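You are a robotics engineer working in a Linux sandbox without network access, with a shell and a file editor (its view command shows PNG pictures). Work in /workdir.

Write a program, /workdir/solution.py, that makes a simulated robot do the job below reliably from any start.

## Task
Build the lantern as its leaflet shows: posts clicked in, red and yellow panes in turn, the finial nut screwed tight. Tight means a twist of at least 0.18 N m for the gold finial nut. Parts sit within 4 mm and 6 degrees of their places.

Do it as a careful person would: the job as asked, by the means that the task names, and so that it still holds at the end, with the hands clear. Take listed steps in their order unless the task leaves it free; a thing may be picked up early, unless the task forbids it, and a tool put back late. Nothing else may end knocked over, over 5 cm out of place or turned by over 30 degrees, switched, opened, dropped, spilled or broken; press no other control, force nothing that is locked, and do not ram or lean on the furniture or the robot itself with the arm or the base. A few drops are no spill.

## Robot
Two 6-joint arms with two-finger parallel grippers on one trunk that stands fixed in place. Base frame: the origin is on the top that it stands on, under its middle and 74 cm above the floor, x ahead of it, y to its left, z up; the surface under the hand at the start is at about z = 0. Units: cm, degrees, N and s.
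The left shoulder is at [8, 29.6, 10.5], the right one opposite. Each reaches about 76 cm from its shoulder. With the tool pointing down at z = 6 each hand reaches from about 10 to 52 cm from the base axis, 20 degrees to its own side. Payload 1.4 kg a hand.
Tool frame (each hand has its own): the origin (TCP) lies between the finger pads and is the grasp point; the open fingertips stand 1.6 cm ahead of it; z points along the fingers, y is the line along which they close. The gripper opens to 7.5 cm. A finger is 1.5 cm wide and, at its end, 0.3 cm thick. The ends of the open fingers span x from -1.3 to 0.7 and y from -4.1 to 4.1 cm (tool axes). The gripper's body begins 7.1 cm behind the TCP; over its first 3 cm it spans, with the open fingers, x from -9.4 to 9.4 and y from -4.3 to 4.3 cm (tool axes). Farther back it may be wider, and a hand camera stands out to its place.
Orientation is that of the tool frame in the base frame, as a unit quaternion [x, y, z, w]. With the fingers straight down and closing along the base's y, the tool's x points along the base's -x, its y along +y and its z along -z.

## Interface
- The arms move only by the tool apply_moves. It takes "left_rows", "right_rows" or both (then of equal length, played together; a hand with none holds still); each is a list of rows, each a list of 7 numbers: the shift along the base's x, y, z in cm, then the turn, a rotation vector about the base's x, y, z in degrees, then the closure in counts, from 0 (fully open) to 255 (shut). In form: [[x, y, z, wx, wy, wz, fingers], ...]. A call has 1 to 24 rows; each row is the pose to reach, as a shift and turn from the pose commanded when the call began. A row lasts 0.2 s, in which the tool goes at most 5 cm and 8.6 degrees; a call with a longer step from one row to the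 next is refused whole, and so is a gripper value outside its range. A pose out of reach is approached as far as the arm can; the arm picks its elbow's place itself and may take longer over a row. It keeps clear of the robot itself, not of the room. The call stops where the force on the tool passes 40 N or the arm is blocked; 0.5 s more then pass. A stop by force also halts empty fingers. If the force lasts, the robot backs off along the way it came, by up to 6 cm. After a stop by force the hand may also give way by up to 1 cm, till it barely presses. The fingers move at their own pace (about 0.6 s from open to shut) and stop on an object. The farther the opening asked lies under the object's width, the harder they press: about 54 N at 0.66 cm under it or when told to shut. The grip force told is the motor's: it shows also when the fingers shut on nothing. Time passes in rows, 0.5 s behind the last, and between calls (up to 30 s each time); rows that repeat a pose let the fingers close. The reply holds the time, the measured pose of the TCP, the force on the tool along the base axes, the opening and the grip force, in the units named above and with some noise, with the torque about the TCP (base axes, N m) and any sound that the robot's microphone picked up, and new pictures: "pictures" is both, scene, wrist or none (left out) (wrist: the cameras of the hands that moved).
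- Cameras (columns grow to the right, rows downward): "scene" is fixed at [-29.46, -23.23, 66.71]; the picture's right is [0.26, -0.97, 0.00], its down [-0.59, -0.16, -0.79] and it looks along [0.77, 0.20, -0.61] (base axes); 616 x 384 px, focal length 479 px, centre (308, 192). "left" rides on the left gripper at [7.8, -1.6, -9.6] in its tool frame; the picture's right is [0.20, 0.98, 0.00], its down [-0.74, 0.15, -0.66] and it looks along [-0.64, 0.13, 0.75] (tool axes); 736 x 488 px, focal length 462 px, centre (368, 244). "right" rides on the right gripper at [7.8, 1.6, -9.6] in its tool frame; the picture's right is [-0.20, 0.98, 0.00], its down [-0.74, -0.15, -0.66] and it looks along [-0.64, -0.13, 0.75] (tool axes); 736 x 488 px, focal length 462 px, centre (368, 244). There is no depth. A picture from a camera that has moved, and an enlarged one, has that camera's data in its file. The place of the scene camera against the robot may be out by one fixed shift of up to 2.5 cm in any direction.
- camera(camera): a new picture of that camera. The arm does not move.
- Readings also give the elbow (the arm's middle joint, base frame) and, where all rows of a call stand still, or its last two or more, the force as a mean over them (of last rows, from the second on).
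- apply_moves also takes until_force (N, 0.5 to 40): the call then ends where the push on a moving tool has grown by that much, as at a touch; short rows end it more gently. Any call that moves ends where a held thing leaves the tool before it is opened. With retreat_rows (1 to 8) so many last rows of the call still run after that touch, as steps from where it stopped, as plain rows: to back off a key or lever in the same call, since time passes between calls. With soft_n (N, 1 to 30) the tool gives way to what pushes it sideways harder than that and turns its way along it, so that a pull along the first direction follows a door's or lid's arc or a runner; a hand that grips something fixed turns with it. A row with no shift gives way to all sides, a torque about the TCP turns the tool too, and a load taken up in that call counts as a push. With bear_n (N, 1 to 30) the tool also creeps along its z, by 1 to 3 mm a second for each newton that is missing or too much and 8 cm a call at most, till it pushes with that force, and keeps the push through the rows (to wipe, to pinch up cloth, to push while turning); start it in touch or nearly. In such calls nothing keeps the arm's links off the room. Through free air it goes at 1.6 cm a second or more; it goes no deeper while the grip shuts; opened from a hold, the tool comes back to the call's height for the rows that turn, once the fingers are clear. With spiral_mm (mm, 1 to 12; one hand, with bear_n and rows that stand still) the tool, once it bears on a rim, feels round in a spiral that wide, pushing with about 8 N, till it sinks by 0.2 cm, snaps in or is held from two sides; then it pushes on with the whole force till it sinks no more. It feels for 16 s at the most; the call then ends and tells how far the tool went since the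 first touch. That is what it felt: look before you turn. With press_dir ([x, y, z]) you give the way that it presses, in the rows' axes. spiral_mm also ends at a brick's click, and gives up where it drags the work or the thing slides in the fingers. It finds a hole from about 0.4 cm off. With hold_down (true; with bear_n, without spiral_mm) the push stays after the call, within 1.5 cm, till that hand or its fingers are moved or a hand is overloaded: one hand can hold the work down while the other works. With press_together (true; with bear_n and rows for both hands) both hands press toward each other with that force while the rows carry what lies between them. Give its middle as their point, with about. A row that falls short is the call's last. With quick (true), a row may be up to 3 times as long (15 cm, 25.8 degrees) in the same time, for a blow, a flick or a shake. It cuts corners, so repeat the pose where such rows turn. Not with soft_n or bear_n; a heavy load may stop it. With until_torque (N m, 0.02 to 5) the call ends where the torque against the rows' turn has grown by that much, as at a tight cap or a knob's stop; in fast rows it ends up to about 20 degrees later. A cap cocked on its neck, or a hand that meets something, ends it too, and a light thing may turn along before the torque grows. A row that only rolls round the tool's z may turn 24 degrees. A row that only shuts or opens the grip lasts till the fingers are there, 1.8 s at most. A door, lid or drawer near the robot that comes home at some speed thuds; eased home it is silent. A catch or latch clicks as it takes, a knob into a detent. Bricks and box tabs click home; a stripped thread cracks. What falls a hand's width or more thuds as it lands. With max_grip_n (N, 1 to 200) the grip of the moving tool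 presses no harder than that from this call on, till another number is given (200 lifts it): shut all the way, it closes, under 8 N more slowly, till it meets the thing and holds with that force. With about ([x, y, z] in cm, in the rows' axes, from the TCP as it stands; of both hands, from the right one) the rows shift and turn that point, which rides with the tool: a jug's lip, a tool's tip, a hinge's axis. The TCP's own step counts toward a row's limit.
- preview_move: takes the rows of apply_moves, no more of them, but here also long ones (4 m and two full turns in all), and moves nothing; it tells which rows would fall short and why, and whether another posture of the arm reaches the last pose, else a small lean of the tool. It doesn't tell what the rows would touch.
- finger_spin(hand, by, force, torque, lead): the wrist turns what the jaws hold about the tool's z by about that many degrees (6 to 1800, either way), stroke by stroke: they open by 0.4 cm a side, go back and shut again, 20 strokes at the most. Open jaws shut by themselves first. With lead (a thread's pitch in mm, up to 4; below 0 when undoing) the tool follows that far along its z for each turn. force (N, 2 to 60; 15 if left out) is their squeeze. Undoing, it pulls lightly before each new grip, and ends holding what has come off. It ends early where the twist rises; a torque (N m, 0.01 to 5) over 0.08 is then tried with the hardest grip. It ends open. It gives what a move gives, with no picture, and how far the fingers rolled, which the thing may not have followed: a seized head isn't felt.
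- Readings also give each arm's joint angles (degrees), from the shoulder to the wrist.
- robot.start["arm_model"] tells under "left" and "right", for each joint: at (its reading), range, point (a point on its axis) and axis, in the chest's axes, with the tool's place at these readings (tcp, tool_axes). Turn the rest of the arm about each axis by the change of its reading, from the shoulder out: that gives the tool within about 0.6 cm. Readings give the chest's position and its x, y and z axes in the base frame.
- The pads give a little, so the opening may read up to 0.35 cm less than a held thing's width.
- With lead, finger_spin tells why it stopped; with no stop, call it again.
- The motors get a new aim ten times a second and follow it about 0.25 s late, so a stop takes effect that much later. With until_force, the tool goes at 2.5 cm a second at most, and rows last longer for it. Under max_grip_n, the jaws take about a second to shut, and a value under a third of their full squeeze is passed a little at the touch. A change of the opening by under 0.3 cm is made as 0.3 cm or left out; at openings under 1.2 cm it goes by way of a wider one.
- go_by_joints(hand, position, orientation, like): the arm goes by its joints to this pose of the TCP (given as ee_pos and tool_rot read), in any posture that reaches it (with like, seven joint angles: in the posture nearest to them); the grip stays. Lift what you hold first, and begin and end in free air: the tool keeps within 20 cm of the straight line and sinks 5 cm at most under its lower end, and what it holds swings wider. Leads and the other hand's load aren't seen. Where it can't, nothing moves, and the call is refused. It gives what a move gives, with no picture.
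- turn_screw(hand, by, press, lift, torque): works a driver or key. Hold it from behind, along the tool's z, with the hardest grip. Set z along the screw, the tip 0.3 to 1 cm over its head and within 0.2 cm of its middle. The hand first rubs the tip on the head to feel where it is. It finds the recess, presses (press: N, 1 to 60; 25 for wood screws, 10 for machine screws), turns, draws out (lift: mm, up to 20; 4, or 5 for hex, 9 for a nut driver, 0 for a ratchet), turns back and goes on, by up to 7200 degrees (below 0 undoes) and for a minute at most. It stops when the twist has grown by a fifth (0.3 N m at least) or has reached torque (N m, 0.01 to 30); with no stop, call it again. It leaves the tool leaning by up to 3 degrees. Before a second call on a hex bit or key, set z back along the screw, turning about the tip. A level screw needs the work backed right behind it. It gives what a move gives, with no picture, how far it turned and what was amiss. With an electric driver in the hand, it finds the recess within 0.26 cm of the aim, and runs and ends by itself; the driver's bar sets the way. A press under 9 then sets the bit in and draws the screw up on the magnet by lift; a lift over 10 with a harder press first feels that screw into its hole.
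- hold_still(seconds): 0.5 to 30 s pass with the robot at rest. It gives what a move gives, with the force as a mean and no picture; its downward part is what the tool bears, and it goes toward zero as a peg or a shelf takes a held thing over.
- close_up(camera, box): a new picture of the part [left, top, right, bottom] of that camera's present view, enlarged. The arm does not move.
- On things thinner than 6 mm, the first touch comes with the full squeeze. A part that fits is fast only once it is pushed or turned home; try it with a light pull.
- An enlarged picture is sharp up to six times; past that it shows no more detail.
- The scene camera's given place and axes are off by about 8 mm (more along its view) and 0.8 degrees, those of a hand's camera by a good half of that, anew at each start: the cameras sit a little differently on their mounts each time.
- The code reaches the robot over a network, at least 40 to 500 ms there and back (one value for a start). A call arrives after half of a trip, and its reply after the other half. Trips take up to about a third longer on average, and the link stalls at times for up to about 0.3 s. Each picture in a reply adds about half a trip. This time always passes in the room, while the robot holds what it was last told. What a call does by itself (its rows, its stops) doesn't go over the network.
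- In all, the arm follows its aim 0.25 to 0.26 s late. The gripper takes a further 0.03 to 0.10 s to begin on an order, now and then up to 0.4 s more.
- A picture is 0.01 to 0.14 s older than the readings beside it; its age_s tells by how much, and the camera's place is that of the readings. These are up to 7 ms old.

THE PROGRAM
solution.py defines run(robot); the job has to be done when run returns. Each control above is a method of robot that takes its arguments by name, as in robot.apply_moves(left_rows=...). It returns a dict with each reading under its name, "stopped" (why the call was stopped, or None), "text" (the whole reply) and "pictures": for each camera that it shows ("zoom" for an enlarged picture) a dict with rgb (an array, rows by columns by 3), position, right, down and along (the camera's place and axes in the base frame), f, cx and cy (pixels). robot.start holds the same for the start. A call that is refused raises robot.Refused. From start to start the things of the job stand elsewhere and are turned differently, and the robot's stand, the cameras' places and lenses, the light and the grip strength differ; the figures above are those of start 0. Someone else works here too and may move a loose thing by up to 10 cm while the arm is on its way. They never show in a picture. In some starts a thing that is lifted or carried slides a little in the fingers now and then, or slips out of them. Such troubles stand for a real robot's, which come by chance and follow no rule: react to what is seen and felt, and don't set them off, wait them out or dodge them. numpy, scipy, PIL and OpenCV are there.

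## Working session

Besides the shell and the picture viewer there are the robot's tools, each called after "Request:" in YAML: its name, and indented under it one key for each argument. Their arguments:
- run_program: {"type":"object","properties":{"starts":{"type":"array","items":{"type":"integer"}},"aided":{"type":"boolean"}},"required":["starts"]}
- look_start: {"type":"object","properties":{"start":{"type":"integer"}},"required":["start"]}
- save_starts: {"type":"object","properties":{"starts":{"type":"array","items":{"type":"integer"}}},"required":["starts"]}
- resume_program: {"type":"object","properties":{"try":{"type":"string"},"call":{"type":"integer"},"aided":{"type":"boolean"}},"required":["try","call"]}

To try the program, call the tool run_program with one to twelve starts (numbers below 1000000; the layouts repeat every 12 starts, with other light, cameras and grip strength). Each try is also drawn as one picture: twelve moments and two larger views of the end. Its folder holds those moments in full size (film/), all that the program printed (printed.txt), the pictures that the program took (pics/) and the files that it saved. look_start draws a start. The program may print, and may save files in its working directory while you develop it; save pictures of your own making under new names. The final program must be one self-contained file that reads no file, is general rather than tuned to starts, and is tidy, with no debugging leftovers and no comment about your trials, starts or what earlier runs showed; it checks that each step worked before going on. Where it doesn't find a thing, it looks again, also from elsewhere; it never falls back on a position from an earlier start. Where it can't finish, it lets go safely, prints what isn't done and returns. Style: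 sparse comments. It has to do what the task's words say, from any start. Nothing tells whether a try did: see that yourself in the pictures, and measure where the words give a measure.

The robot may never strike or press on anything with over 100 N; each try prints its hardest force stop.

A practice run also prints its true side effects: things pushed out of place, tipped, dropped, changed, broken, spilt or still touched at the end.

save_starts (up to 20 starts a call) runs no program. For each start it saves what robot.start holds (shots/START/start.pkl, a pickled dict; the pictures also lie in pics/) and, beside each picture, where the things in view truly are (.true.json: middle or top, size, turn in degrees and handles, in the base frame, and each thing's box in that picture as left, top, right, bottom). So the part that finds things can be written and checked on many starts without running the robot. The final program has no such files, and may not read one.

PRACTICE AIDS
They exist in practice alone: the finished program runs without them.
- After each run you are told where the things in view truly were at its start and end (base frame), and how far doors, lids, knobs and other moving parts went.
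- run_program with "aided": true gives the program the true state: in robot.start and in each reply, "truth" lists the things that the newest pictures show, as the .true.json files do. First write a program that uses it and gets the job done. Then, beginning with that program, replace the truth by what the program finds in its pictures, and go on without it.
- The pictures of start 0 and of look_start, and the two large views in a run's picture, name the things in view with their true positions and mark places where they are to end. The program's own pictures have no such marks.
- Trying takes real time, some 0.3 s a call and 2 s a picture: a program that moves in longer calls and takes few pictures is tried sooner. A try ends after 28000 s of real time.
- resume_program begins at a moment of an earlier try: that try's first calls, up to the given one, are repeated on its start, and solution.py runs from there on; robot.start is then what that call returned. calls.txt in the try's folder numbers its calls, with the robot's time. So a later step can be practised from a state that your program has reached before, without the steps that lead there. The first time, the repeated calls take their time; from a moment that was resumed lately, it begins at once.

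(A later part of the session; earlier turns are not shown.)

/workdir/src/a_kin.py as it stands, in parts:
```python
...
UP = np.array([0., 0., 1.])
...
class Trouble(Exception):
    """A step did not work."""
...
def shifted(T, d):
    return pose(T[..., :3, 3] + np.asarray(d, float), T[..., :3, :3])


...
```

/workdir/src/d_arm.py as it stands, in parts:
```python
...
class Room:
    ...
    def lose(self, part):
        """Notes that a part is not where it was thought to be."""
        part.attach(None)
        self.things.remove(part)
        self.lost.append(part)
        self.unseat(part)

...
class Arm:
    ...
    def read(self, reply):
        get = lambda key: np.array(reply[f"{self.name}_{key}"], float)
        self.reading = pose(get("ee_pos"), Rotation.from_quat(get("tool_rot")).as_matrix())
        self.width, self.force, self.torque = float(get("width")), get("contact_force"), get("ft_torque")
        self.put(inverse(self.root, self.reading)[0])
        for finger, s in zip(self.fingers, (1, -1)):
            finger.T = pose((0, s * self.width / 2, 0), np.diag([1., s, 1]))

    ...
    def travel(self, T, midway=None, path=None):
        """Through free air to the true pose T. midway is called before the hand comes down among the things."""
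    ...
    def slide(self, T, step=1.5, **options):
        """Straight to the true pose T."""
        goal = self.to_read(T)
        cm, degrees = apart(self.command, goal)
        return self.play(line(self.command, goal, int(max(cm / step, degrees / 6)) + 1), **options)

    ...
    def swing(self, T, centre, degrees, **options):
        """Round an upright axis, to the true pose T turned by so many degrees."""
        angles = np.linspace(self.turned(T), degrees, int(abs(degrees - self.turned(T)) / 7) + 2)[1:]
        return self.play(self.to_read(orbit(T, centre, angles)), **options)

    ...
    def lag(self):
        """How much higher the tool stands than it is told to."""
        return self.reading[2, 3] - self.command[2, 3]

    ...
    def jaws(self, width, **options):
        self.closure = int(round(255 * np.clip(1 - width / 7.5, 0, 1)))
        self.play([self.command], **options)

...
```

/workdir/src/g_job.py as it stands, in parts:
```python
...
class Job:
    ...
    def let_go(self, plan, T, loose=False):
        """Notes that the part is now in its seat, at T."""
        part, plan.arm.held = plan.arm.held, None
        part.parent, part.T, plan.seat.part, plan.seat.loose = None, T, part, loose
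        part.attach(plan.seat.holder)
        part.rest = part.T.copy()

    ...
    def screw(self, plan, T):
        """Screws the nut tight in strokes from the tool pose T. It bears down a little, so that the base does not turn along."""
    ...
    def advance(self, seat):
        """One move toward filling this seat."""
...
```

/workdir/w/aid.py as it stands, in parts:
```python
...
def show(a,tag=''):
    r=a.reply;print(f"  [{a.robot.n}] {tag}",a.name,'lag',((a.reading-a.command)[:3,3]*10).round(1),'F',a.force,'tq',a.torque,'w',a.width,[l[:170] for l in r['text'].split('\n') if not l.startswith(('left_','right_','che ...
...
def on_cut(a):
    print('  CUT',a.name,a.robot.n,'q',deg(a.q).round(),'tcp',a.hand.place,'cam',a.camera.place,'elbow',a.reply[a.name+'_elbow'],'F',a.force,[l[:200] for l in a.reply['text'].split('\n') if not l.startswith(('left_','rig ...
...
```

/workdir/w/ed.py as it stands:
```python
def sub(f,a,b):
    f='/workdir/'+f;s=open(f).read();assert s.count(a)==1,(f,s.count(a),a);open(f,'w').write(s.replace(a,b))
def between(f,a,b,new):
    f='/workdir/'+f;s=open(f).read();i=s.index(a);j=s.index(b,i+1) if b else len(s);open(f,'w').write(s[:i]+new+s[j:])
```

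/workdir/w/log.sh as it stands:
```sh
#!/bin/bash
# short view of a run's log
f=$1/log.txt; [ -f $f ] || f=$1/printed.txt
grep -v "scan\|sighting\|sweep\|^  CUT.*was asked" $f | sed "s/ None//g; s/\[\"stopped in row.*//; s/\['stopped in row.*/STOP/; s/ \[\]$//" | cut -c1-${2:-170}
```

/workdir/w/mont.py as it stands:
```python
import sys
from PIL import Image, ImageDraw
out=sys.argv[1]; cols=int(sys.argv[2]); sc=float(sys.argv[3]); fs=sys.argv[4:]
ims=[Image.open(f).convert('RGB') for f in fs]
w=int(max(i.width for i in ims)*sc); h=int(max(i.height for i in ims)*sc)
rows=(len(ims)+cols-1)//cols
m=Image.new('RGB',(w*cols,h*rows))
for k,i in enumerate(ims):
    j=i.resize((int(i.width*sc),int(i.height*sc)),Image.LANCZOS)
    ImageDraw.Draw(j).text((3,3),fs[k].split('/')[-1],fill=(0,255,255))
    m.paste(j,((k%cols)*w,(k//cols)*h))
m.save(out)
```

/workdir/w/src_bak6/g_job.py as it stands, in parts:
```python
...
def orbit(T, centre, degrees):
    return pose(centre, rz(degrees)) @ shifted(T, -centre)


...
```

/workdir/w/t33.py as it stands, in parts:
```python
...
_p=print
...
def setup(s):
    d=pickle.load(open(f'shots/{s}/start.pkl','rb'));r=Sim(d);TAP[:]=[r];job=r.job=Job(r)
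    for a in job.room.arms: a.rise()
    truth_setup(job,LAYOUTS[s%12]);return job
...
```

```bash
cd /workdir
sed -n 1,75p src/c_vision.py; cat > /tmp/m.py <<'EOF'
import resource,sys
sys.argv=['x'];__name__='x';exec(open('w/t33.py').read())
rss=lambda:resource.getrusage(resource.RUSAGE_SELF).ru_maxrss//1024
_p('start',rss())
job=setup(11);_p('setup',rss())
for k in (0,0,1): job.advance(job.steps[k]);_p('adv',rss())
job.steps=job.steps[-1:];job.advance(job.steps[0]);_p('nut',rss())
EOF
OMP_NUM_THREADS=1 python3 /tmp/m.py 2>&1 | grep -E "^(start|setup|adv|nut|Trace|.*Error|Trouble)"
```

```text
# ------------------------------------------------------------------ vision

def spread(cm, degrees):
    """Information matrix of a pose with these standard deviations."""
    return np.diag(1 / np.r_[np.ones(3) * cm, rad(np.ones(3) * degrees)] ** 2)


class Node:
    """A frame with an estimated pose T in its parent, and perhaps a shape."""

    def __init__(self, kind, T, parent=None):
        self.kind, self.T, self.parent = kind, np.array(T, float), parent
        self.pieces, self.rest = SHAPE.get(kind, []), self.T.copy()

    def world(self):
        return self.T if self.parent is None else self.parent.world() @ self.T

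    def chain(self):
        return [self] + (self.parent.chain() if self.parent else [])

    def attach(self, parent):
        T = self.world()
        self.parent, self.T = parent, T if parent is None else inv(parent.world()) @ T

    @property
    def place(self):
        return self.world()[:3, 3]

    @property
    def axis(self):
        return self.world()[:3, 2]


def tone(rgb):
    """Brightness, redness and yellowness on a log scale, where a colour cast is only an offset."""
    v = np.log(np.asarray(rgb, np.float32) + 12)
    return np.stack([0.6 * v.mean(-1), v[..., 0] - v[..., 1], 0.7 * (v[..., 1] - v[..., 2])], -1)


def camera_pose(picture):
    axes = np.array([picture["right"], picture["down"], picture["along"]], float).T
    return pose(picture["position"], Rotation.from_matrix(axes).as_matrix())


class View:
    """A picture and the node of the camera that took it."""

    def __init__(self, picture, camera):
        self.camera, self.f = camera, picture["f"]
        self.centre = np.array([picture["cx"], picture["cy"]]) - 0.5
        self.rgb = cv2.GaussianBlur(np.asarray(picture["rgb"], np.float32), (0, 0), 0.7)
        self.size = np.array(self.rgb.shape[1::-1])
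        self.tone, self.open = tone(self.rgb), np.ones(self.rgb.shape[:2], np.float32)

    def project(self, X):
        C = apply(inv(self.camera.world()), X)
        return self.centre + self.f * C[..., :2] / np.maximum(C[..., 2:], 0.1), C

    def rays(self, uv):
        d = np.concatenate([(uv - self.centre) / self.f, np.ones(np.shape(uv)[:-1] + (1,))], -1)
        return unit(d @ self.camera.world()[:3, :3].T)

    def inside(self, uv, margin=3):
        return ((uv > margin) & (uv < self.size - 1 - margin)).all(-1)

    def shows(self, uv, C):
        return self.inside(uv) & (C[..., 2] > 3) & (sample(self.open, uv) > 0.5)


def sample(image, uv):
    uv = np.asarray(uv, np.float32)
    if not uv.size:
        return np.zeros(uv.shape[:-1] + image.shape[2:], np.float32)
start 106
setup 118
Traceback (most recent call last):
```

```bash
cd /workdir; w/log.sh runs/035_start214 150 | awk '/^RED/{f=1} f' | grep -E "^[A-Z]|confirm|review|turn [0-9]+ (0|[0-9]*00) " | grep -v CHECK | head -70; w/log.sh runs/035_start214 200 | grep -E "\[(80[0-4]|42[0-8])\]"
```

```text
RED  [17.8 -7.9  1.1] 9.3 right lean 10.0 10.0
  confirm red [ 0.99 78.88] 0.07 0.4
RED DETOUR [ 37.9 -26.1   0.5] 7.2 right lean 30.0 30.0
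  confirm red [  0.97 142.81] 0.09 0.1
RED  [ 26.2 -14.8   1.1] 9.3 right lean 10.0 10.0
  confirm red [ 0.86 87.84] 0.12 0.3
RED DETOUR [ 37.9 -26.1   0.5] 5.0 right lean 15.0 15.0
  confirm red [  0.86 127.27] 0.87 3.3
Setback: the red does not sit right
  review base 0.86 [0.3 0.1] [1.  1.  0.9 0.8 0.7 0.8 0.8 0.9 0.8]
  review pane rack 0.93 [0.2 0.3] [0.9 0.9 0.9 1. ]
  review post rack 0.94 [0.5 0.2]
  review roof 0.88 [0.2 0.1]
  review nut 0.88 [0.2 0.8]
RED  [28.  -4.4  1.1] 5.6 right lean 3.0 0.0
  confirm red [ 0.98 91.83] 0.13 0.6
YELLOW  [ 20.  -14.    1.1] 4.5 right lean 10.0 10.0
  confirm yellow [ 0.95 73.57] 0.33 3.5
YELLOW DETOUR [ 38.  -26.3   0.5] 7.4 right lean 15.0 15.0
  confirm yellow [  1.   152.43] 0.08 0.1
YELLOW  [21.8 -3.2  1. ] 9.4 right lean 10.0 10.0
  confirm yellow [ 0.97 87.59] 0.11 0.8
YELLOW DETOUR [ 38.  -26.3   0.5] 5.5 right lean 35.0 35.0
  confirm yellow [  0.98 139.15] 0.3 4.4
YELLOW  [ 30.2 -10.1   1. ] 2.9 left lean 66.0 65.0
  confirm yellow [ 0.88 57.  ] 0.2 0.4
ROOF  [24.  -9.1  9.9] 11.8 right lean 25.0 25.0
  confirm roof [  0.88 378.38] 0.11 0.5
NUT DETOUR [46. -4.  0.] -0.8 right lean 28.0 26.0
NUT DETOUR [48. 12.  0.] 6.7 left lean 39.0 34.0
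NUT  [24.  -9.1 13.9] 9.0 left lean 25.0 25.0
Setback: the base is not seen where it was
  review base 0.39 [ 1.2 13.1] [0.4]
  review pane rack 0.95 [0.  0.6]
  review post rack 0.95 [0.4 0.1]
  [861] turn 130 0 left lag [1.2 2.9 0.3] F [-6.5  7.7 -1.3] tq [-0.33 -0.2   0.1 ] w 2.64
The nut's twist is 0.35 N m.
  confirm nut [ 0.92 34.12] 0.19 1.3
  review pane rack 0.97 [0.  0.1]
  review post rack 0.96 [0.2 0.4]
  review base 0.89 [0.4 1.6] [0.9 0.9]
The lantern is built.
  [420] fix pane rack: 0.95:74/0.99:131 all 0.95:349 | 0.99:109/0.99:73 all 0.98:338 palm(0.6,0.2) palm(0.4,0.1) red(0.1,0.1) pane rack(0.1,0.1)
  [423] lower 0.7 at [-0.01  0.    0.81] right lag [-1.5  0.3  3.2] F [1.6 0.8 1. ] tq [-0.01  0.07 -0.01] w 5.03
  [424] lower -0.1 at [ 0.02  0.03 -0.02] right lag [-1.3  0.5  3.6] F [0.5 0.2 3.2] tq [-0.04  0.02 -0.02] w 5.03
  [428] fix pane rack: 0.98:77 all 0.95:309 | 0.99:118 all 0.95:332 palm(1.1,0.3) palm(0.7,0.1) pane rack(0.1,0.0)
  [802] fix base: 0.00:0/0.79:48 all 0.38:212 | 0.32:65/0.68:21 all 0.21:336 palm(2.0,0.1) palm(2.9,0.2) nut(2.1,1.6) base(1.9,0.7)
```

```bash
cd /workdir; w/log.sh runs/035_start214 175 | awk '/^NUT  \[/{f=1} f' | grep -v "touch" | head -48; OMP_NUM_THREADS=1 python3 /tmp/m.py 2>&1 | tail -4
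```

```text
NUT  [24.  -9.1 13.9] 9.0 left lean 25.0 25.0
  [756] fix nut: 0.99:98 all 0.99:98 palm(6.0,0.6) nut(3.8,2.9)
  [758] fix nut: 0.98:106 all 0.98:106 palm(1.0,0.1) nut(1.0,1.9)
  [765] closed left lag [1.3 0.2 2.7] F [-0.1  0.7  5.1] tq [0.15 0.11 0.02] w 2.52
  watch 185 7.7 [[ 18. -30.  21.]] [ -6.  -6. 113.  82.  35. -27.]
  [770] fix base: 0.00:0/0.91:58 all 0.84:222 | 0.52:65/0.94:11 all 0.76:337 palm(2.7,0.5) palm(2.2,0.4) nut(2.2,2.4) base(0.0,0.4)
  [775] fix base: 0.00:0/0.85:41 all 0.80:197 | 0.51:67/0.82:20 all 0.75:346 palm(1.4,0.1) palm(0.5,0.1) nut(0.5,0.6) base(0.5,0.2)
  miss [0.21 0.6 ]
  [793] first turn -60 50 free 0.15 left lag [-0.2 -0.8  2.7] F [-3.2  5.1 -4.7] tq [-0.01 -0.06  0.09] w 2.52
  [794] pull left lag [-0.1 -0.6  2.9] F [-3.8  6.3 -3.5] tq [-0.02 -0.04  0.02] w 2.52
  [802] fix base: 0.00:0/0.79:48 all 0.38:212 | 0.32:65/0.68:21 all 0.21:336 palm(2.0,0.1) palm(2.9,0.2) nut(2.1,1.6) base(1.9,0.7)
Setback: the base is not seen where it was
  review base 0.39 [ 1.2 13.1] [0.4]
  review pane rack 0.95 [0.  0.6]
  review post rack 0.95 [0.4 0.1]
CHECKPOINT 826 t=1427
  watch 151 12.8 [[ 41. -21.  30.]] [ -8.   2. 109.  74.  51. 110.]
  [830] fix base: 0.00:0/0.90:59 all 0.85:232 | 0.62:42/0.79:18 all 0.78:285 palm(2.8,0.1) palm(3.7,0.3) nut(0.8,1.0) base(0.3,0.2)
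  [835] fix base: 0.00:0/0.80:43 all 0.82:211 | 0.64:42/0.54:12 all 0.79:268 palm(1.0,0.1) palm(1.0,0.1) nut(0.5,0.2) base(0.4,0.2)
  miss [0.21 0.2 ]
  [853] first turn -60 60 free -0.07 left lag [ 0.4 -1.2  1.9] F [-3.4  1.1 -3.1] tq [-0.03 -0.06  0.11] w 2.52
  [854] pull left lag [ 1.3  1.  -3.2] F [ -4.1   4.7 -14. ] tq [-0.31  0.05 -0.02] w 2.52
  strokes -70 60 [23.06 -8.96 14.19]
  [861] turn 130 0 left lag [1.2 2.9 0.3] F [-6.5  7.7 -1.3] tq [-0.33 -0.2   0.1 ] w 2.64
  [866] turn 130 130 left lag [1.8 4.1 0.4] F [-3.6  4.8 -0.4] tq [-0.29 -0.34  0.  ] w 2.65
  [871] turn 130 259 left lag [1.7 3.6 0.8] F [ 0.6 -4.   4.2] tq [-0.22 -0.44  0.11] w 2.69
  [876] turn 130 389 left lag [2.3 3.9 1.3] F [-4.3  4.1  0.1] tq [-0.21 -0.27  0.05] w 2.69
  [881] turn 129 519 left lag [2.2 3.8 0. ] F [-5.5  7.7 -1.5] tq [-0.23 -0.25  0.04] w 2.65
  [886] turn 129 648 left lag [2.7 4.  0.3] F [-5.6  7.2 -0.7] tq [-0.16 -0.36  0.1 ] w 2.53
  [891] turn 130 777 left lag [2.4 4.  0.4] F [-5.9  7.3 -0.6] tq [-0.17 -0.44  0.08] w 2.52
  [896] turn 130 907 left lag [1.7 4.3 0.6] F [-6.4  6.6  0.2] tq [-0.23 -0.51  0.08] w 2.52
  [901] turn 130 1037 left lag [2.8 4.2 0.2] F [-5.9  5.9 -0.3] tq [-0.23 -0.41  0.08] w 2.52
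  [906] turn 130 1167 left lag [2.2 4.  1.4] F [-3.9  4.  -4.3] tq [-0.25 -0.3   0.06] w 2.52
  [911] turn 130 1297 left lag [2.  3.9 1.1] F [-5.4  7.4  0.2] tq [-0.21 -0.41  0.11] w 2.52
  [916] turn 130 1426 left lag [3.4 4.5 0.8] F [-5.9  8.  -5.3] tq [-0.34 -0.28  0.06] w 2.52
  [921] turn 129 1556 left lag [1.8 4.6 1.1] F [0.3 0.2 3.8] tq [-0.4  -0.33  0.12] w 2.5
  [926] turn 130 1685 left lag [2.4 4.  0.1] F [ 1.7 -2.1  1.8] tq [-0.34 -0.26  0.08] w 2.52
  [931] turn 130 1815 left lag [2.6 5.2 1. ] F [-4.9  8.2 -0.2] tq [-0.35 -0.26  0.06] w 2.48
  CUT left 936 q [-66.  19.  75.  58.  -7.  12.] tcp [23.2  -8.06 15.57] cam [19.28  2.99 21.15] elbow [10.2, 20.5, 35.48] F [ 1.  -2.2  3. ] ["left joints allow a turn about 
  [936] turn 75 1945 left lag [0. 0. 0.] F [ 1.  -2.2  3. ] tq [ 0.06 -0.05 -0.02] w 2.5 STOP
  [937] tighten -17 0.08 left lag [0.3 5.3 0.4] F [1.  1.  3.4] tq [-0.06  0.17  0.09] w 2.48
  [938] tighten -19 0.08 left lag [0.5 5.3 0.3] F [-1.4  4.5  1.4] tq [ 0.08 -0.03  0.34] w 2.48
  [939] tighten -21 0.08 left lag [1.  5.3 0.2] F [-3.3  6.6  0.1] tq [-0.07 -0.16  0.38] w 2.5
  [940] tighten -23 0.08 left lag [0.6 5.1 0.2] F [-2.8  6.   0.6] tq [-0.15 -0.23  0.43] w 2.5
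The nut's twist is 0.35 N m.
  [947] fix base: 0.00:0 all 0.92:166 | 0.00:0 all 0.00:0 palm(4.6,0.2) palm(0.0,0.0) base(1.0,0.0)
  confirm nut [ 0.92 34.12] 0.19 1.3
  review pane rack 0.97 [0.  0.1]
  File "<string>", line 1817, in set_down
  File "<string>", line 816, in travel
  File "<string>", line 778, in route
x.Trouble: no clear way for the left arm
```

```bash
cd /workdir; w/log.sh runs/035_start214 150 | grep -E "\[(7[6-9][0-9]|84[0-9]|85[0-2])\] touch" | sed 's/tq.*w /w /'; for s in 204 208 209 210 211 212; do echo "== $s"; w/log.sh runs/035_start$s 150 | awk '/^NUT  \[/{f=1} f' | grep -E "first turn|pull|strokes|twist|miss" | sed 's/tq.*//' ; done; cat runs/035_start214/calls.txt | sed -n '793,803p' | tr '\n' ';'; ls runs/035_start214/film
```

```text
  [761] touch [-0.01  0.04 -0.07] left lag [-0.4 -0.5 -0.7] F [ 2.2 -1.2  1.6] w 4.56
  [762] touch [ 0.02 -0.06 -0.17] left lag [-0.2 -1.2 -0.2] F [-5.5  4.2  1. ] w 4.56
  [763] touch [ 0.05  0.04 -0.17] left lag [ 0.3 -0.8  1.3] F [ 0.3 -0.2  4.9] w 4.56
  [764] touch [-0.02  0.02 -0.24] left lag [ 0.  -0.6  2.2] F [ 1.7 -0.7  8.4] w 4.56
  [784] touch [ 0.06 -0.02  1.22] left lag [-1.4 -0.4  3.3] F [-2.4  4.4 -4. ] w 2.52
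  [785] touch [0.11 0.01 1.13] left lag [-0.3 -0.4  3.9] F [-0.8  1.3 -1.2] w 2.52
  [786] touch [-0.01  0.09  0.88] left lag [-0.3  0.5  2.9] F [-2.8  4.8 -2.8] w 2.52
  [787] touch [-0.03  0.08  0.78] left lag [-0.5  1.3  3.2] F [-1.4  3.6 -2.9] w 2.52
  [788] touch [-0.05 -0.05  0.45] left lag [-1.1  0.8  1.5] F [ 1.6 -5.   1.7] w 2.52
  [789] touch [-0.08 -0.09  0.36] left lag [-1.9 -0.1  2.1] F [ 2.1 -4.   3.8] w 2.52
  [790] touch [0.05 0.01 0.3 ] left lag [-1.4  0.   3.1] F [ 1.4 -4.5  5.9] w 2.52
  [791] touch [-0.09 -0.06  0.27] left lag [-2.3 -0.5  4.4] F [-0.6  4.3  1.3] w 2.52
  [792] touch [-0.02 -0.1   0.24] left lag [-2.6 -1.5  5.6] F [-0.4 -2.6  8. ] w 2.52
  [844] touch [0.02 0.05 1.09] left lag [2.2 1.8 0.1] F [-2.   5.6 -4.3] w 2.52
  [845] touch [ 0.03 -0.08  1.02] left lag [2.5 1.  1. ] F [-2.6  4.6 -3.6] w 2.52
  [846] touch [-0.05  0.18  0.64] left lag [ 2.1  2.7 -1.4] F [ 1.7 -5.3  1. ] w 2.52
  [847] touch [-0.15 -0.04  0.5 ] left lag [ 0.6  2.4 -1.5] F [ 2.1 -5.   1.7] w 2.52
  [848] touch [ 0.13 -0.11  0.42] left lag [ 1.9  1.3 -0.6] F [ 0.4 -3.   0.4] w 2.52
  [849] touch [ 0.12 -0.05  0.23] left lag [ 3.1  0.8 -0.9] F [-1.2  3.  -4.8] w 2.52
  [850] touch [-0.02 -0.07  0.36] left lag [2.8 0.2 2. ] F [-0.8  1.7 -1.5] w 2.52
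  [851] touch [-0.01 -0.07  0.23] left lag [ 2.7 -0.5  2.1] F [ 1.8 -4.6  3.5] w 2.52
  [852] touch [-0.01 -0.07  0.2 ] left lag [ 2.6 -1.2  3.3] F [ 2.5 -3.5  5.5] w 2.52
== 204
  miss [0.09 0.56]
  [731] first turn -60 65 free 0.02 right lag [-0.1 -0.4  1.9] F [-0.3 -4.1 -5.4] 
  [732] pull right lag [-4.1 -2.  -1.8] F [ -4.5  -3.6 -11.8] 
  strokes -65 65 [ 36.56 -14.38  14.19]
The nut's twist is 0.36 N m.
== 208
  miss [0.06 0.21]
  [590] first turn -60 65 free 0.21 right lag [-0.1  0.4  2.5] F [-0.6 -4.  -3.6] 
  [591] pull right lag [-3.  -1.5 -0.9] F [ -1.7  -4.1 -13.9] 
  strokes -65 65 [ 23.35 -10.69  14.12]
The nut's twist is 0.31 N m.
== 209
  miss [0.14 0.34]
  [661] first turn -60 65 free 0.27 right lag [-0.8 -0.9  3.6] F [-0.2 -0.2 -0.8] 
  [662] pull right lag [-4.  -2.6 -0.6] F [ -2.5  -3.5 -13. ] 
  strokes -65 65 [ 26.48 -14.47  14.03]
The nut's twist is 0.33 N m.
== 210
  miss [0.11 2.05]
  miss [0.08 1.38]
  [704] first turn -60 40 free 0.17 left lag [-2.2 -0.6  2.3] F [-4.   5.5 -5.8] 
  [705] pull left lag [-1.9  1.4 -3.9] F [ -4.6   6.3 -16.1] 
  strokes -75 35 [ 25.35 -10.1   14.09]
The nut's twist is 0.34 N m.
== 211
  miss [0.21 0.96]
  [667] first turn -60 65 free 0.13 right lag [-0.4  0.4  2.7] F [-3.6 -2.9 -1.4] 
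  [668] pull right lag [-2.6 -1.  -2.3] F [ -4.2  -4.  -14. ] 
  strokes -65 65 [ 31.58 -10.68  14.15]
The nut's twist is 0.31 N m.
== 212
  miss [0.21 1.29]
  [624] first turn -60 45 free 0.30 left lag [-1.  -0.2  2.1] F [-5.4  6.5 -5.7] 
  [625] pull left lag [-0.4  3.5 -2.4] F [ -4.1   8.5 -13.9] 
  strokes -75 45 [ 16.89 -10.62  14.07]
The nut's twist is 0.33 N m.
793 1359.0 s apply_moves;794 1360.0 s apply_moves;795 1360.9 s apply_moves;796 1364.3 s apply_moves;797 1365.2 s apply_moves;798 1366.7 s apply_moves;799 1367.7 s apply_moves;800 1368.6 s apply_moves;801 1368.8 s camera;802 1369.2 s camera;803 1370.6 s apply_moves;00_0s.png
01_44s.png
02_90s.png
03_187s.png
04_304s.png
05_422s.png
06_586s.png
07_805s.png
08_1103s.png
09_1315s.png
10_1543s.png
11_1739s.png
```

```bash
cd /workdir; python3 w/mont.py /tmp/m.png 2 1.0 runs/035_start214/f0775_0_fix_base.jpg runs/035_start214/f0775_1_fix_base.jpg runs/035_start214/f0802_0_fix_base.jpg runs/035_start214/f0802_1_fix_base.jpg
```

```text
(no output)
```

View /tmp/m.png

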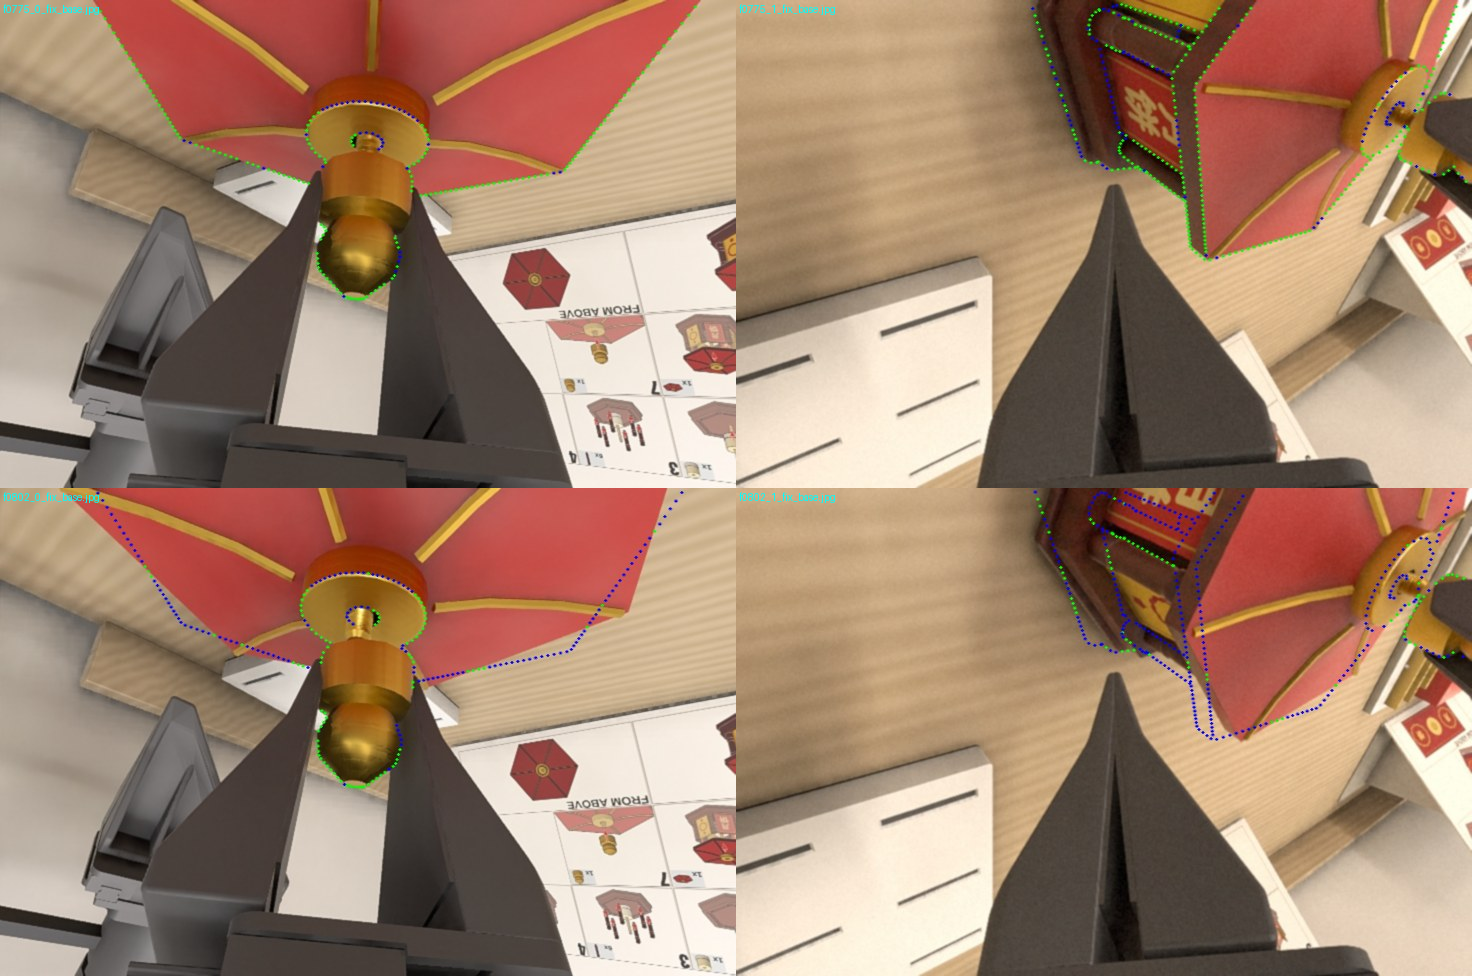

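```bash
cd /workdir; cat > /tmp/e.py <<'EOF'
exec(open('/workdir/w/ed.py').read())
between('src/g_job.py','''            arm.slide(shifted(orbit(T, centre, end), 0.5 * UP))
''','''        raise Trouble("the nut does not catch''','''            arm.slide(shifted(orbit(T, centre, end), 0.5 * UP))
            show(arm, "pull")  #D
            if arm.lag() < free - 0.17:
                arm.slide(orbit(T, centre, end))
                self.let_go(plan, orbit(T, centre, end) @ nut.T, True)
                return self.screw(plan, T)
            arm.swing(shifted(T, 0.5 * UP), centre, min(start, 30))
            arm.swing(shifted(T, 0.8 * UP), centre, 0)
''')
between('src/d_arm.py','''            if self.held and self.closure == 255 and self.width < self.span / 2:
''','''    def travel(self''','''            on_cut(self) if cut else 0  #D
            if self.held and self.closure == 255:
                self.check_hold()
            if cut:
                return False
        return True

    def check_hold(self):
        """If the part has slipped out, opens the fingers at once: they may have shut on something else."""
        if "left the tool" in self.reply["text"]:
            self.read(self.robot.hold_still(seconds=1))
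        if self.width < self.span / 2:
            part, self.held = self.held, None
            self.room.lose(part)
            self.jaws(self.span + 1.5)
            raise Trouble(f"the {part.kind} slipped out of the fingers")

''')
EOF
python3 /tmp/e.py; sed -n 1,28p w/aid.py | cut -c1-220; sed -i 's/^for k in (0,0,1): job.advance(job.steps\[k\]);_p(.adv.,rss())/for k in (0,0,0,1):\n    try: job.advance(job.steps[k])\n    except Trouble: pass\n    _p("adv",rss())/' /tmp/m.py; OMP_NUM_THREADS=1 python3 /tmp/m.py 2>&1 | grep -E "^(start|setup|adv|nut|Trace|.*Error|Trouble)"
```

```text
# ---- development aids (never in the final file)
import pickle,time,traceback
from PIL import Image
LOG=[]
class Tap:
    def __init__(s,r): TAP[:]=[s];s.r=r;s.start=r.start;s.Refused=r.Refused;s.truth=r.start.get('truth');s.last=r.start;s.tag='';s.n=0;s.pics=0;s.hard=None
    def __getattr__(s,k):
        f=getattr(s.r,k)
        def g(**kw):
            o=f(**kw);s.n+=1
            if 'time' in o: s.last=o
            h=[l for l in o.get('text','').split('\n') if 'hardest press' in l]
            if h and h!=s.hard:
                s.hard=h;print('  PRESS',s.n,k,h,{a:o.get(a) for a in ('left_joint angles','right_joint angles','left_elbow','right_elbow','left_ee_pos','right_ee_pos')},[l[:250] for l in o['text'].split('\n') if not l.s
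            if o.get('pictures'):
                s.truth=o.get('truth');s.pics+=1
                if 0: LOG.append(dict(tag=s.tag,n=s.n,pictures={c:dict(p) for c,p in o['pictures'].items()},cam=kw.get('camera'),truth=o.get('truth'),last={a:b for a,b in s.last.items() if a not in('pictures','truth')}))
            return o
        return g
def dump(robot): pickle.dump([dict(robot.start)]+LOG,open('log.pkl','wb'))
KINDS={'lantern base':'base','lantern roof':'roof','lantern post':'post','red lantern pane':'red','yellow lantern pane':'yellow','ring light':'ring','gold finial nut':'nut'}
def true_pose(t):
    k=KINDS[t['name']];c=np.array(t['centre'],float)
    if k=='nut' or t['tilt']>30: 
        R=rz(t["yaw"])@ry(t["tilt"]);return pose(c-R[:,2]*t['size'][2]/2,R)
    return pose([c[0],c[1],t['foot_top_z'][0]],rz(t['yaw']))
def truth_nodes(things): return [Node(KINDS[t['name']],true_pose(t)) for t in things or [] if t['name'] in KINDS]
start 106
setup 118
adv 146
adv 146
adv 160
adv 170
nut 190
```

```bash
cd /workdir; sed -n 75,304p src/c_vision.py
```

```text
        return np.zeros(uv.shape[:-1] + image.shape[2:], np.float32)
    flat = np.clip(uv.reshape(len(uv), -1, 2), -9, 9999)
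    return cv2.remap(image, flat, None, cv2.INTER_LINEAR, borderMode=cv2.BORDER_REPLICATE).reshape(uv.shape[:-1] + image.shape[2:])


def cast(eye, rays, things):
    """For each ray the distance, material and index of the first thing it meets."""
    far = np.where(rays[:, 2] < -0.01, -eye[2] / np.minimum(rays[:, 2], -0.01) + 1.5, 1e3)
    material, who = np.full(len(rays), MATERIAL["table"]), np.full(len(rays), -1)
    for k, thing in enumerate(things):
        T = thing.world()
        o, d = (eye - T[:3, 3]) @ T[:3, :3], rays @ T[:3, :3]
        for piece in thing.pieces:
            to = piece.centre - o
            along = d @ to
            near = np.flatnonzero((to @ to - along ** 2 < piece.radius ** 2) & (along > -piece.radius))
            if not len(near):
                continue
            slope = d[near] @ piece.planes[:, :3].T
            t = -(piece.planes[:, :3] @ o + piece.planes[:, 3]) / np.where(np.abs(slope) < 1e-9, 1e-9, slope)
            enter, leave = np.where(slope < 0, t, -1e9).max(1), np.where(slope >= 0, t, 1e9).min(1)
            met = (enter < leave) & (enter > 0.5)
            enter = enter - 0.5 * piece.mark
            met &= enter < far[near]
            i = near[met]
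            far[i], material[i], who[i] = enter[met], piece.material, k
    return far, material, who


class Outline:
    """Points along the visible outlines of some things in a view, with the contrast expected at each."""

    def __init__(self, view, targets, things, gap=5.0):
        self.view, self.targets = view, targets
        eye = view.camera.place
        rows = []
        for k, thing in enumerate(targets):
            T = thing.world()
            o = (eye - T[:3, 3]) @ T[:3, :3]
            for piece in thing.pieces:
                if piece.quiet:
                    continue
                A, B = piece.points[piece.ends[:, 0]], piece.points[piece.ends[:, 1]]
                rim = np.flatnonzero(((o - A) * piece.n1).sum(1) * ((o - A) * piece.n2).sum(1) < 0)
                A, B = A[rim], B[rim]
                sight = (A + B) / 2 - o
                out = np.cross(B - A, sight)
                length = norm(out, axis=1) / (sight ** 2).sum(1) * view.f
                out = unit(out) * np.sign((out * (piece.n1 + piece.n2)[rim]).sum(1))[:, None]
                count = np.where(length < 1.5, 0, np.clip(np.round(length / gap), 1, 150)).astype(int)
                e = np.repeat(np.arange(len(rim)), count)
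                s = (np.arange(len(e)) - np.repeat(np.cumsum(count) - count, count) + 0.5) / count[e]
                rows.append(np.c_[A[e] + s[:, None] * (B - A)[e], out[e] @ T[:3, :3].T, np.full(len(e), k),
                                  np.full(len(e), piece.material), np.minimum(length[e] / count[e] / gap, 1)])
        rows = np.concatenate(rows)
        self.local, self.who = rows[:, :3], rows[:, 6].astype(int)
        uv, C = view.project(self.points())
        n = unit((rows[:, 3:6] @ view.camera.world()[:3, :3])[:, :2])
        ok = np.flatnonzero(view.shows(uv, C))
        depth, own = norm(C[ok], axis=1), rows[ok, 7].astype(int)
        step = max(1.5, view.f / 600)
        far, material, _ = cast(eye, view.rays(np.concatenate([uv[ok] + s * step * n[ok] for s in (-0.7, 1, 2.5)])), things)
        far, material = far.reshape(3, -1), material.reshape(3, -1)
        contrast = TONE[own] - TONE[material[1]]
        seen = (material[0] == own) & (far[0] > depth - 6) & (far[1] > depth - 0.6) & (material[2] == material[1])
        seen &= (material[1] != MATERIAL["unknown"]) & (norm(contrast, axis=1) > 0.08)
        ok = ok[seen]
        self.local, self.who, self.normal, self.weight = self.local[ok], self.who[ok], n[ok], rows[ok, 8]
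        self.contrast = contrast[seen]
        self.uv, self.depth = uv[ok], C[ok, 2]

    def points(self):
        T = np.array([t.world() for t in self.targets])[self.who]
        return np.einsum("nij,nj->ni", T[:, :3, :3], self.local) + T[:, :3, 3]

    def strength(self, step):
        """How well a step in tone, from outside to inside, matches the expected one: 0 to 1."""
        size = norm(self.contrast, axis=1)[:, None]
        along = np.einsum("nkc,nc->nk", step, self.contrast) / size
        return np.clip(along / (0.45 * size), 0, 1) * np.clip(along / (norm(step, axis=2) + 1e-6), 0, 1) ** 2, along

    def search(self, reach, keep=3):
        """Offsets along the normal of the best few edges near each point, and their strengths."""
        s = np.arange(-reach - 5, reach + 6)
        tangent = self.normal[:, ::-1] * (1, -1)
        at = self.uv[:, None] + s[:, None] * self.normal[:, None]
        rgb = sum(sample(self.view.rgb, at + t * tangent[:, None]) for t in (-1.2, 0, 1.2)) / 3
        shade = tone(rgb)
        value, along = self.strength(shade[:, :-4] - shade[:, 4:])
        peak = np.zeros_like(value)
        peak[:, 1:-1] = (along[:, 1:-1] >= along[:, :-2]) & (along[:, 1:-1] > along[:, 2:])
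        value = (value + 0.02 * np.clip(along, 0, 2)) * peak * self.view.inside(at[:, 2:-2], 1)
        value[:, :3] = value[:, -3:] = 0
        best = np.argsort(-value, 1)[:, :keep]
        value = np.take_along_axis(value, best, 1)
        row = np.arange(len(best))[:, None, None]
        window = rgb[row, np.clip(best[..., None] + 2 + np.arange(-3, 4), 0, len(s) - 1)]
        jump = window[:, :, :2].mean(2) - window[:, :, -2:].mean(2)
        rise = np.einsum("nkwc,nkc->nkw", window[:, :, :-1] - window[:, :, 1:], jump)
        rise = np.clip(rise - 0.3 * rise.max(2, keepdims=True), 0, None) + 1e-6
        return s[best + 2] + rise @ (np.arange(6) - 2.5) / rise.sum(2), np.where(value > 0.15, value, 0)

    def best_shift(self, reach, pick=None):
        """The shift of the picture, up to reach pixels, that fits the outline best."""
        k = max(1, int(reach / 14))
        small = cv2.GaussianBlur(self.view.tone, (0, 0), 0.9 * k)
        s = np.arange(-reach, reach + 1, 1.5 * k)
        shifts = np.stack(np.meshgrid(s, s), -1).reshape(-1, 2)
        at, n = self.uv[:, None] + shifts, 1.8 * k * self.normal[:, None]
        value = self.strength(sample(small, at - n) - sample(small, at + n))[0]
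        score = self.weight @ np.where(self.view.inside(at), value, 0.25) / self.weight.sum()
        i = np.argmax(score - 0.06 * (shifts ** 2).sum(1) / reach ** 2)
        return shifts[i], score[i]


def twist_of(T):
    return np.r_[T[:3, 3], logm(T[:3, :3])]


class Fit:
    """Moves the free nodes till the outlines of the targets lie on the edges in the pictures.

    looks: (view, targets) pairs. free: for each node its expected pose and the information on it.
    """

    def __init__(self, looks, free, things):
        self.looks, self.free, self.things = looks, free, things
        self.nodes = list(free)

    def outlines(self, gap):
        found = [Outline(view, targets, self.things, gap) for view, targets in self.looks if targets]
        return [o for o in found if len(o.uv)]

    def slopes(self, o, normal):
        """Pixel positions, and how their offsets along the normal change with each free node."""
        X = o.points()
        uv, C = o.view.project(X)
        g = np.c_[normal, -(normal * C[:, :2]).sum(1) / C[:, 2]] * (o.view.f / C[:, 2:]) @ o.view.camera.world()[:3, :3].T
        J = np.zeros((len(X), len(self.nodes), 6))
        cameras = o.view.camera.chain()
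        for i, node in enumerate(self.nodes):
            sign = np.array([node in t.chain() for t in o.targets], float)[o.who] - (node in cameras)
            if sign.any():
                T = node.world()
                J[:, i] = sign[:, None] * np.c_[g @ T[:3, :3], np.cross(X - T[:3, 3], g) @ T[:3, :3]]
        return uv, J.reshape(len(X), -1)

    def step(self, terms):
        n = 6 * len(self.nodes)
        H, b = np.zeros((n, n)), np.zeros(n)
        for i, node in enumerate(self.nodes):
            T0, info = self.free[node]
            s = slice(6 * i, 6 * i + 6)
            D = inv(T0) @ node.T
            A = np.eye(6)
            A[:3, :3] = D[:3, :3]
            A[3:, 3:] = expm(logm(D[:3, :3]) / 2)
            H[s, s], b[s] = A.T @ info @ A, -A.T @ info @ twist_of(D)
        for J, miss, w in terms:
            H += J.T @ (J * w[:, None])
            b += J.T @ (w * miss)
        for node, d in zip(self.nodes, np.linalg.solve(H, b).reshape(-1, 6)):
            node.T = node.T @ pose(d[:3], expm(d[3:]))

    def share(self, o):
        """Weights such that a long outline does not count as endless evidence."""
        total = np.bincount(o.who, o.weight, len(o.targets))
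        most = np.array([120 if t.kind == "base" else 40 for t in o.targets])
        return o.weight * np.minimum(1, most / np.maximum(total, 1))[o.who]

    def rough(self, cm):
        """Slides each view's outlines as a whole onto the picture."""
        jobs = [(o, o.uv + o.best_shift(np.clip(cm * o.view.f / np.median(o.depth), 8, 200))[0])
                for o in self.outlines(10.0)]
        for _ in range(3):
            terms = []
            for o, goal in jobs:
                for axis in np.eye(2):
                    uv, J = self.slopes(o, np.tile(axis, (len(goal), 1)))
                    terms.append((J, (goal - uv) @ axis, self.share(o) / (o.view.f / 15) ** 2))
            self.step(terms)
        return self

    def refine(self, cms=(0.8, 0.5, 0.25, 0.15)):
        for cm in cms:
            jobs = []
            for o in self.outlines(7.0 if cm > 0.3 else 5.0):
                scale = o.view.f / o.depth
                reach = int(np.clip(cm * np.median(scale), 4, 60))
                offset, value = o.search(reach)
                jobs.append((o, offset + (o.uv * o.normal).sum(1)[:, None], value, reach, np.hypot(0.5, 0.02 * scale)))
            for shrink in (0.6, 0.4, 0.3, 0.2):
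                terms = []
                for o, goal, value, reach, noise in jobs:
                    uv, J = self.slopes(o, o.normal)
                    miss = goal - (uv * o.normal).sum(1)[:, None]
                    width = np.maximum(shrink * reach, 1.5 * noise)[:, None]
                    like = value / (1 + (miss / width) ** 2) ** 2
                    k = np.argmax(like, 1)[:, None]
                    miss, like = np.take_along_axis(miss, k, 1)[:, 0], np.take_along_axis(like, k, 1)[:, 0]
                    terms.append((J, miss, self.share(o) * like * (1.5 / width[:, 0]) ** 2))
                self.step(terms)
        self.found = {}
        for o, goal, value, reach, noise in jobs:
            miss = goal - (o.view.project(o.points())[0] * o.normal).sum(1)[:, None]
            hit = ((np.abs(miss) < 2.5 * noise[:, None]) & (value > 0.25)).any(1)
            weight = o.weight * np.minimum(norm(o.contrast, axis=1) / 0.3, 1)
            for k, thing in enumerate(o.targets):
                self.found[o.view, thing] = np.array([weight[(o.who == k) & hit].sum(), weight[o.who == k].sum()])
        self.jobs = jobs
        return self

    def best_of(self, *methods):
        """Runs each method from the present poses, and keeps the result that the pictures support best."""
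        start, tried = [node.T for node in self.nodes], []
        for method in methods:
            for node, T in zip(self.nodes, start):
                node.T = T
            method()
            share, length = self.support()
            tried.append((share * length / (length + 8), [node.T for node in self.nodes], self.found, self.jobs))
        _, poses, self.found, self.jobs = max(tried, key=lambda trial: trial[0])
        for node, T in zip(self.nodes, poses):
            node.T = T

    def support(self, things=None, view=None):
        """The share of the outline that lies on edges, and the outline's length in points."""
        hit, total = sum((n for (v, t), n in self.found.items()
                          if (things is None or t in things) and view in (None, v)), np.zeros(2))
        return hit / max(total, 1e-6), total
```

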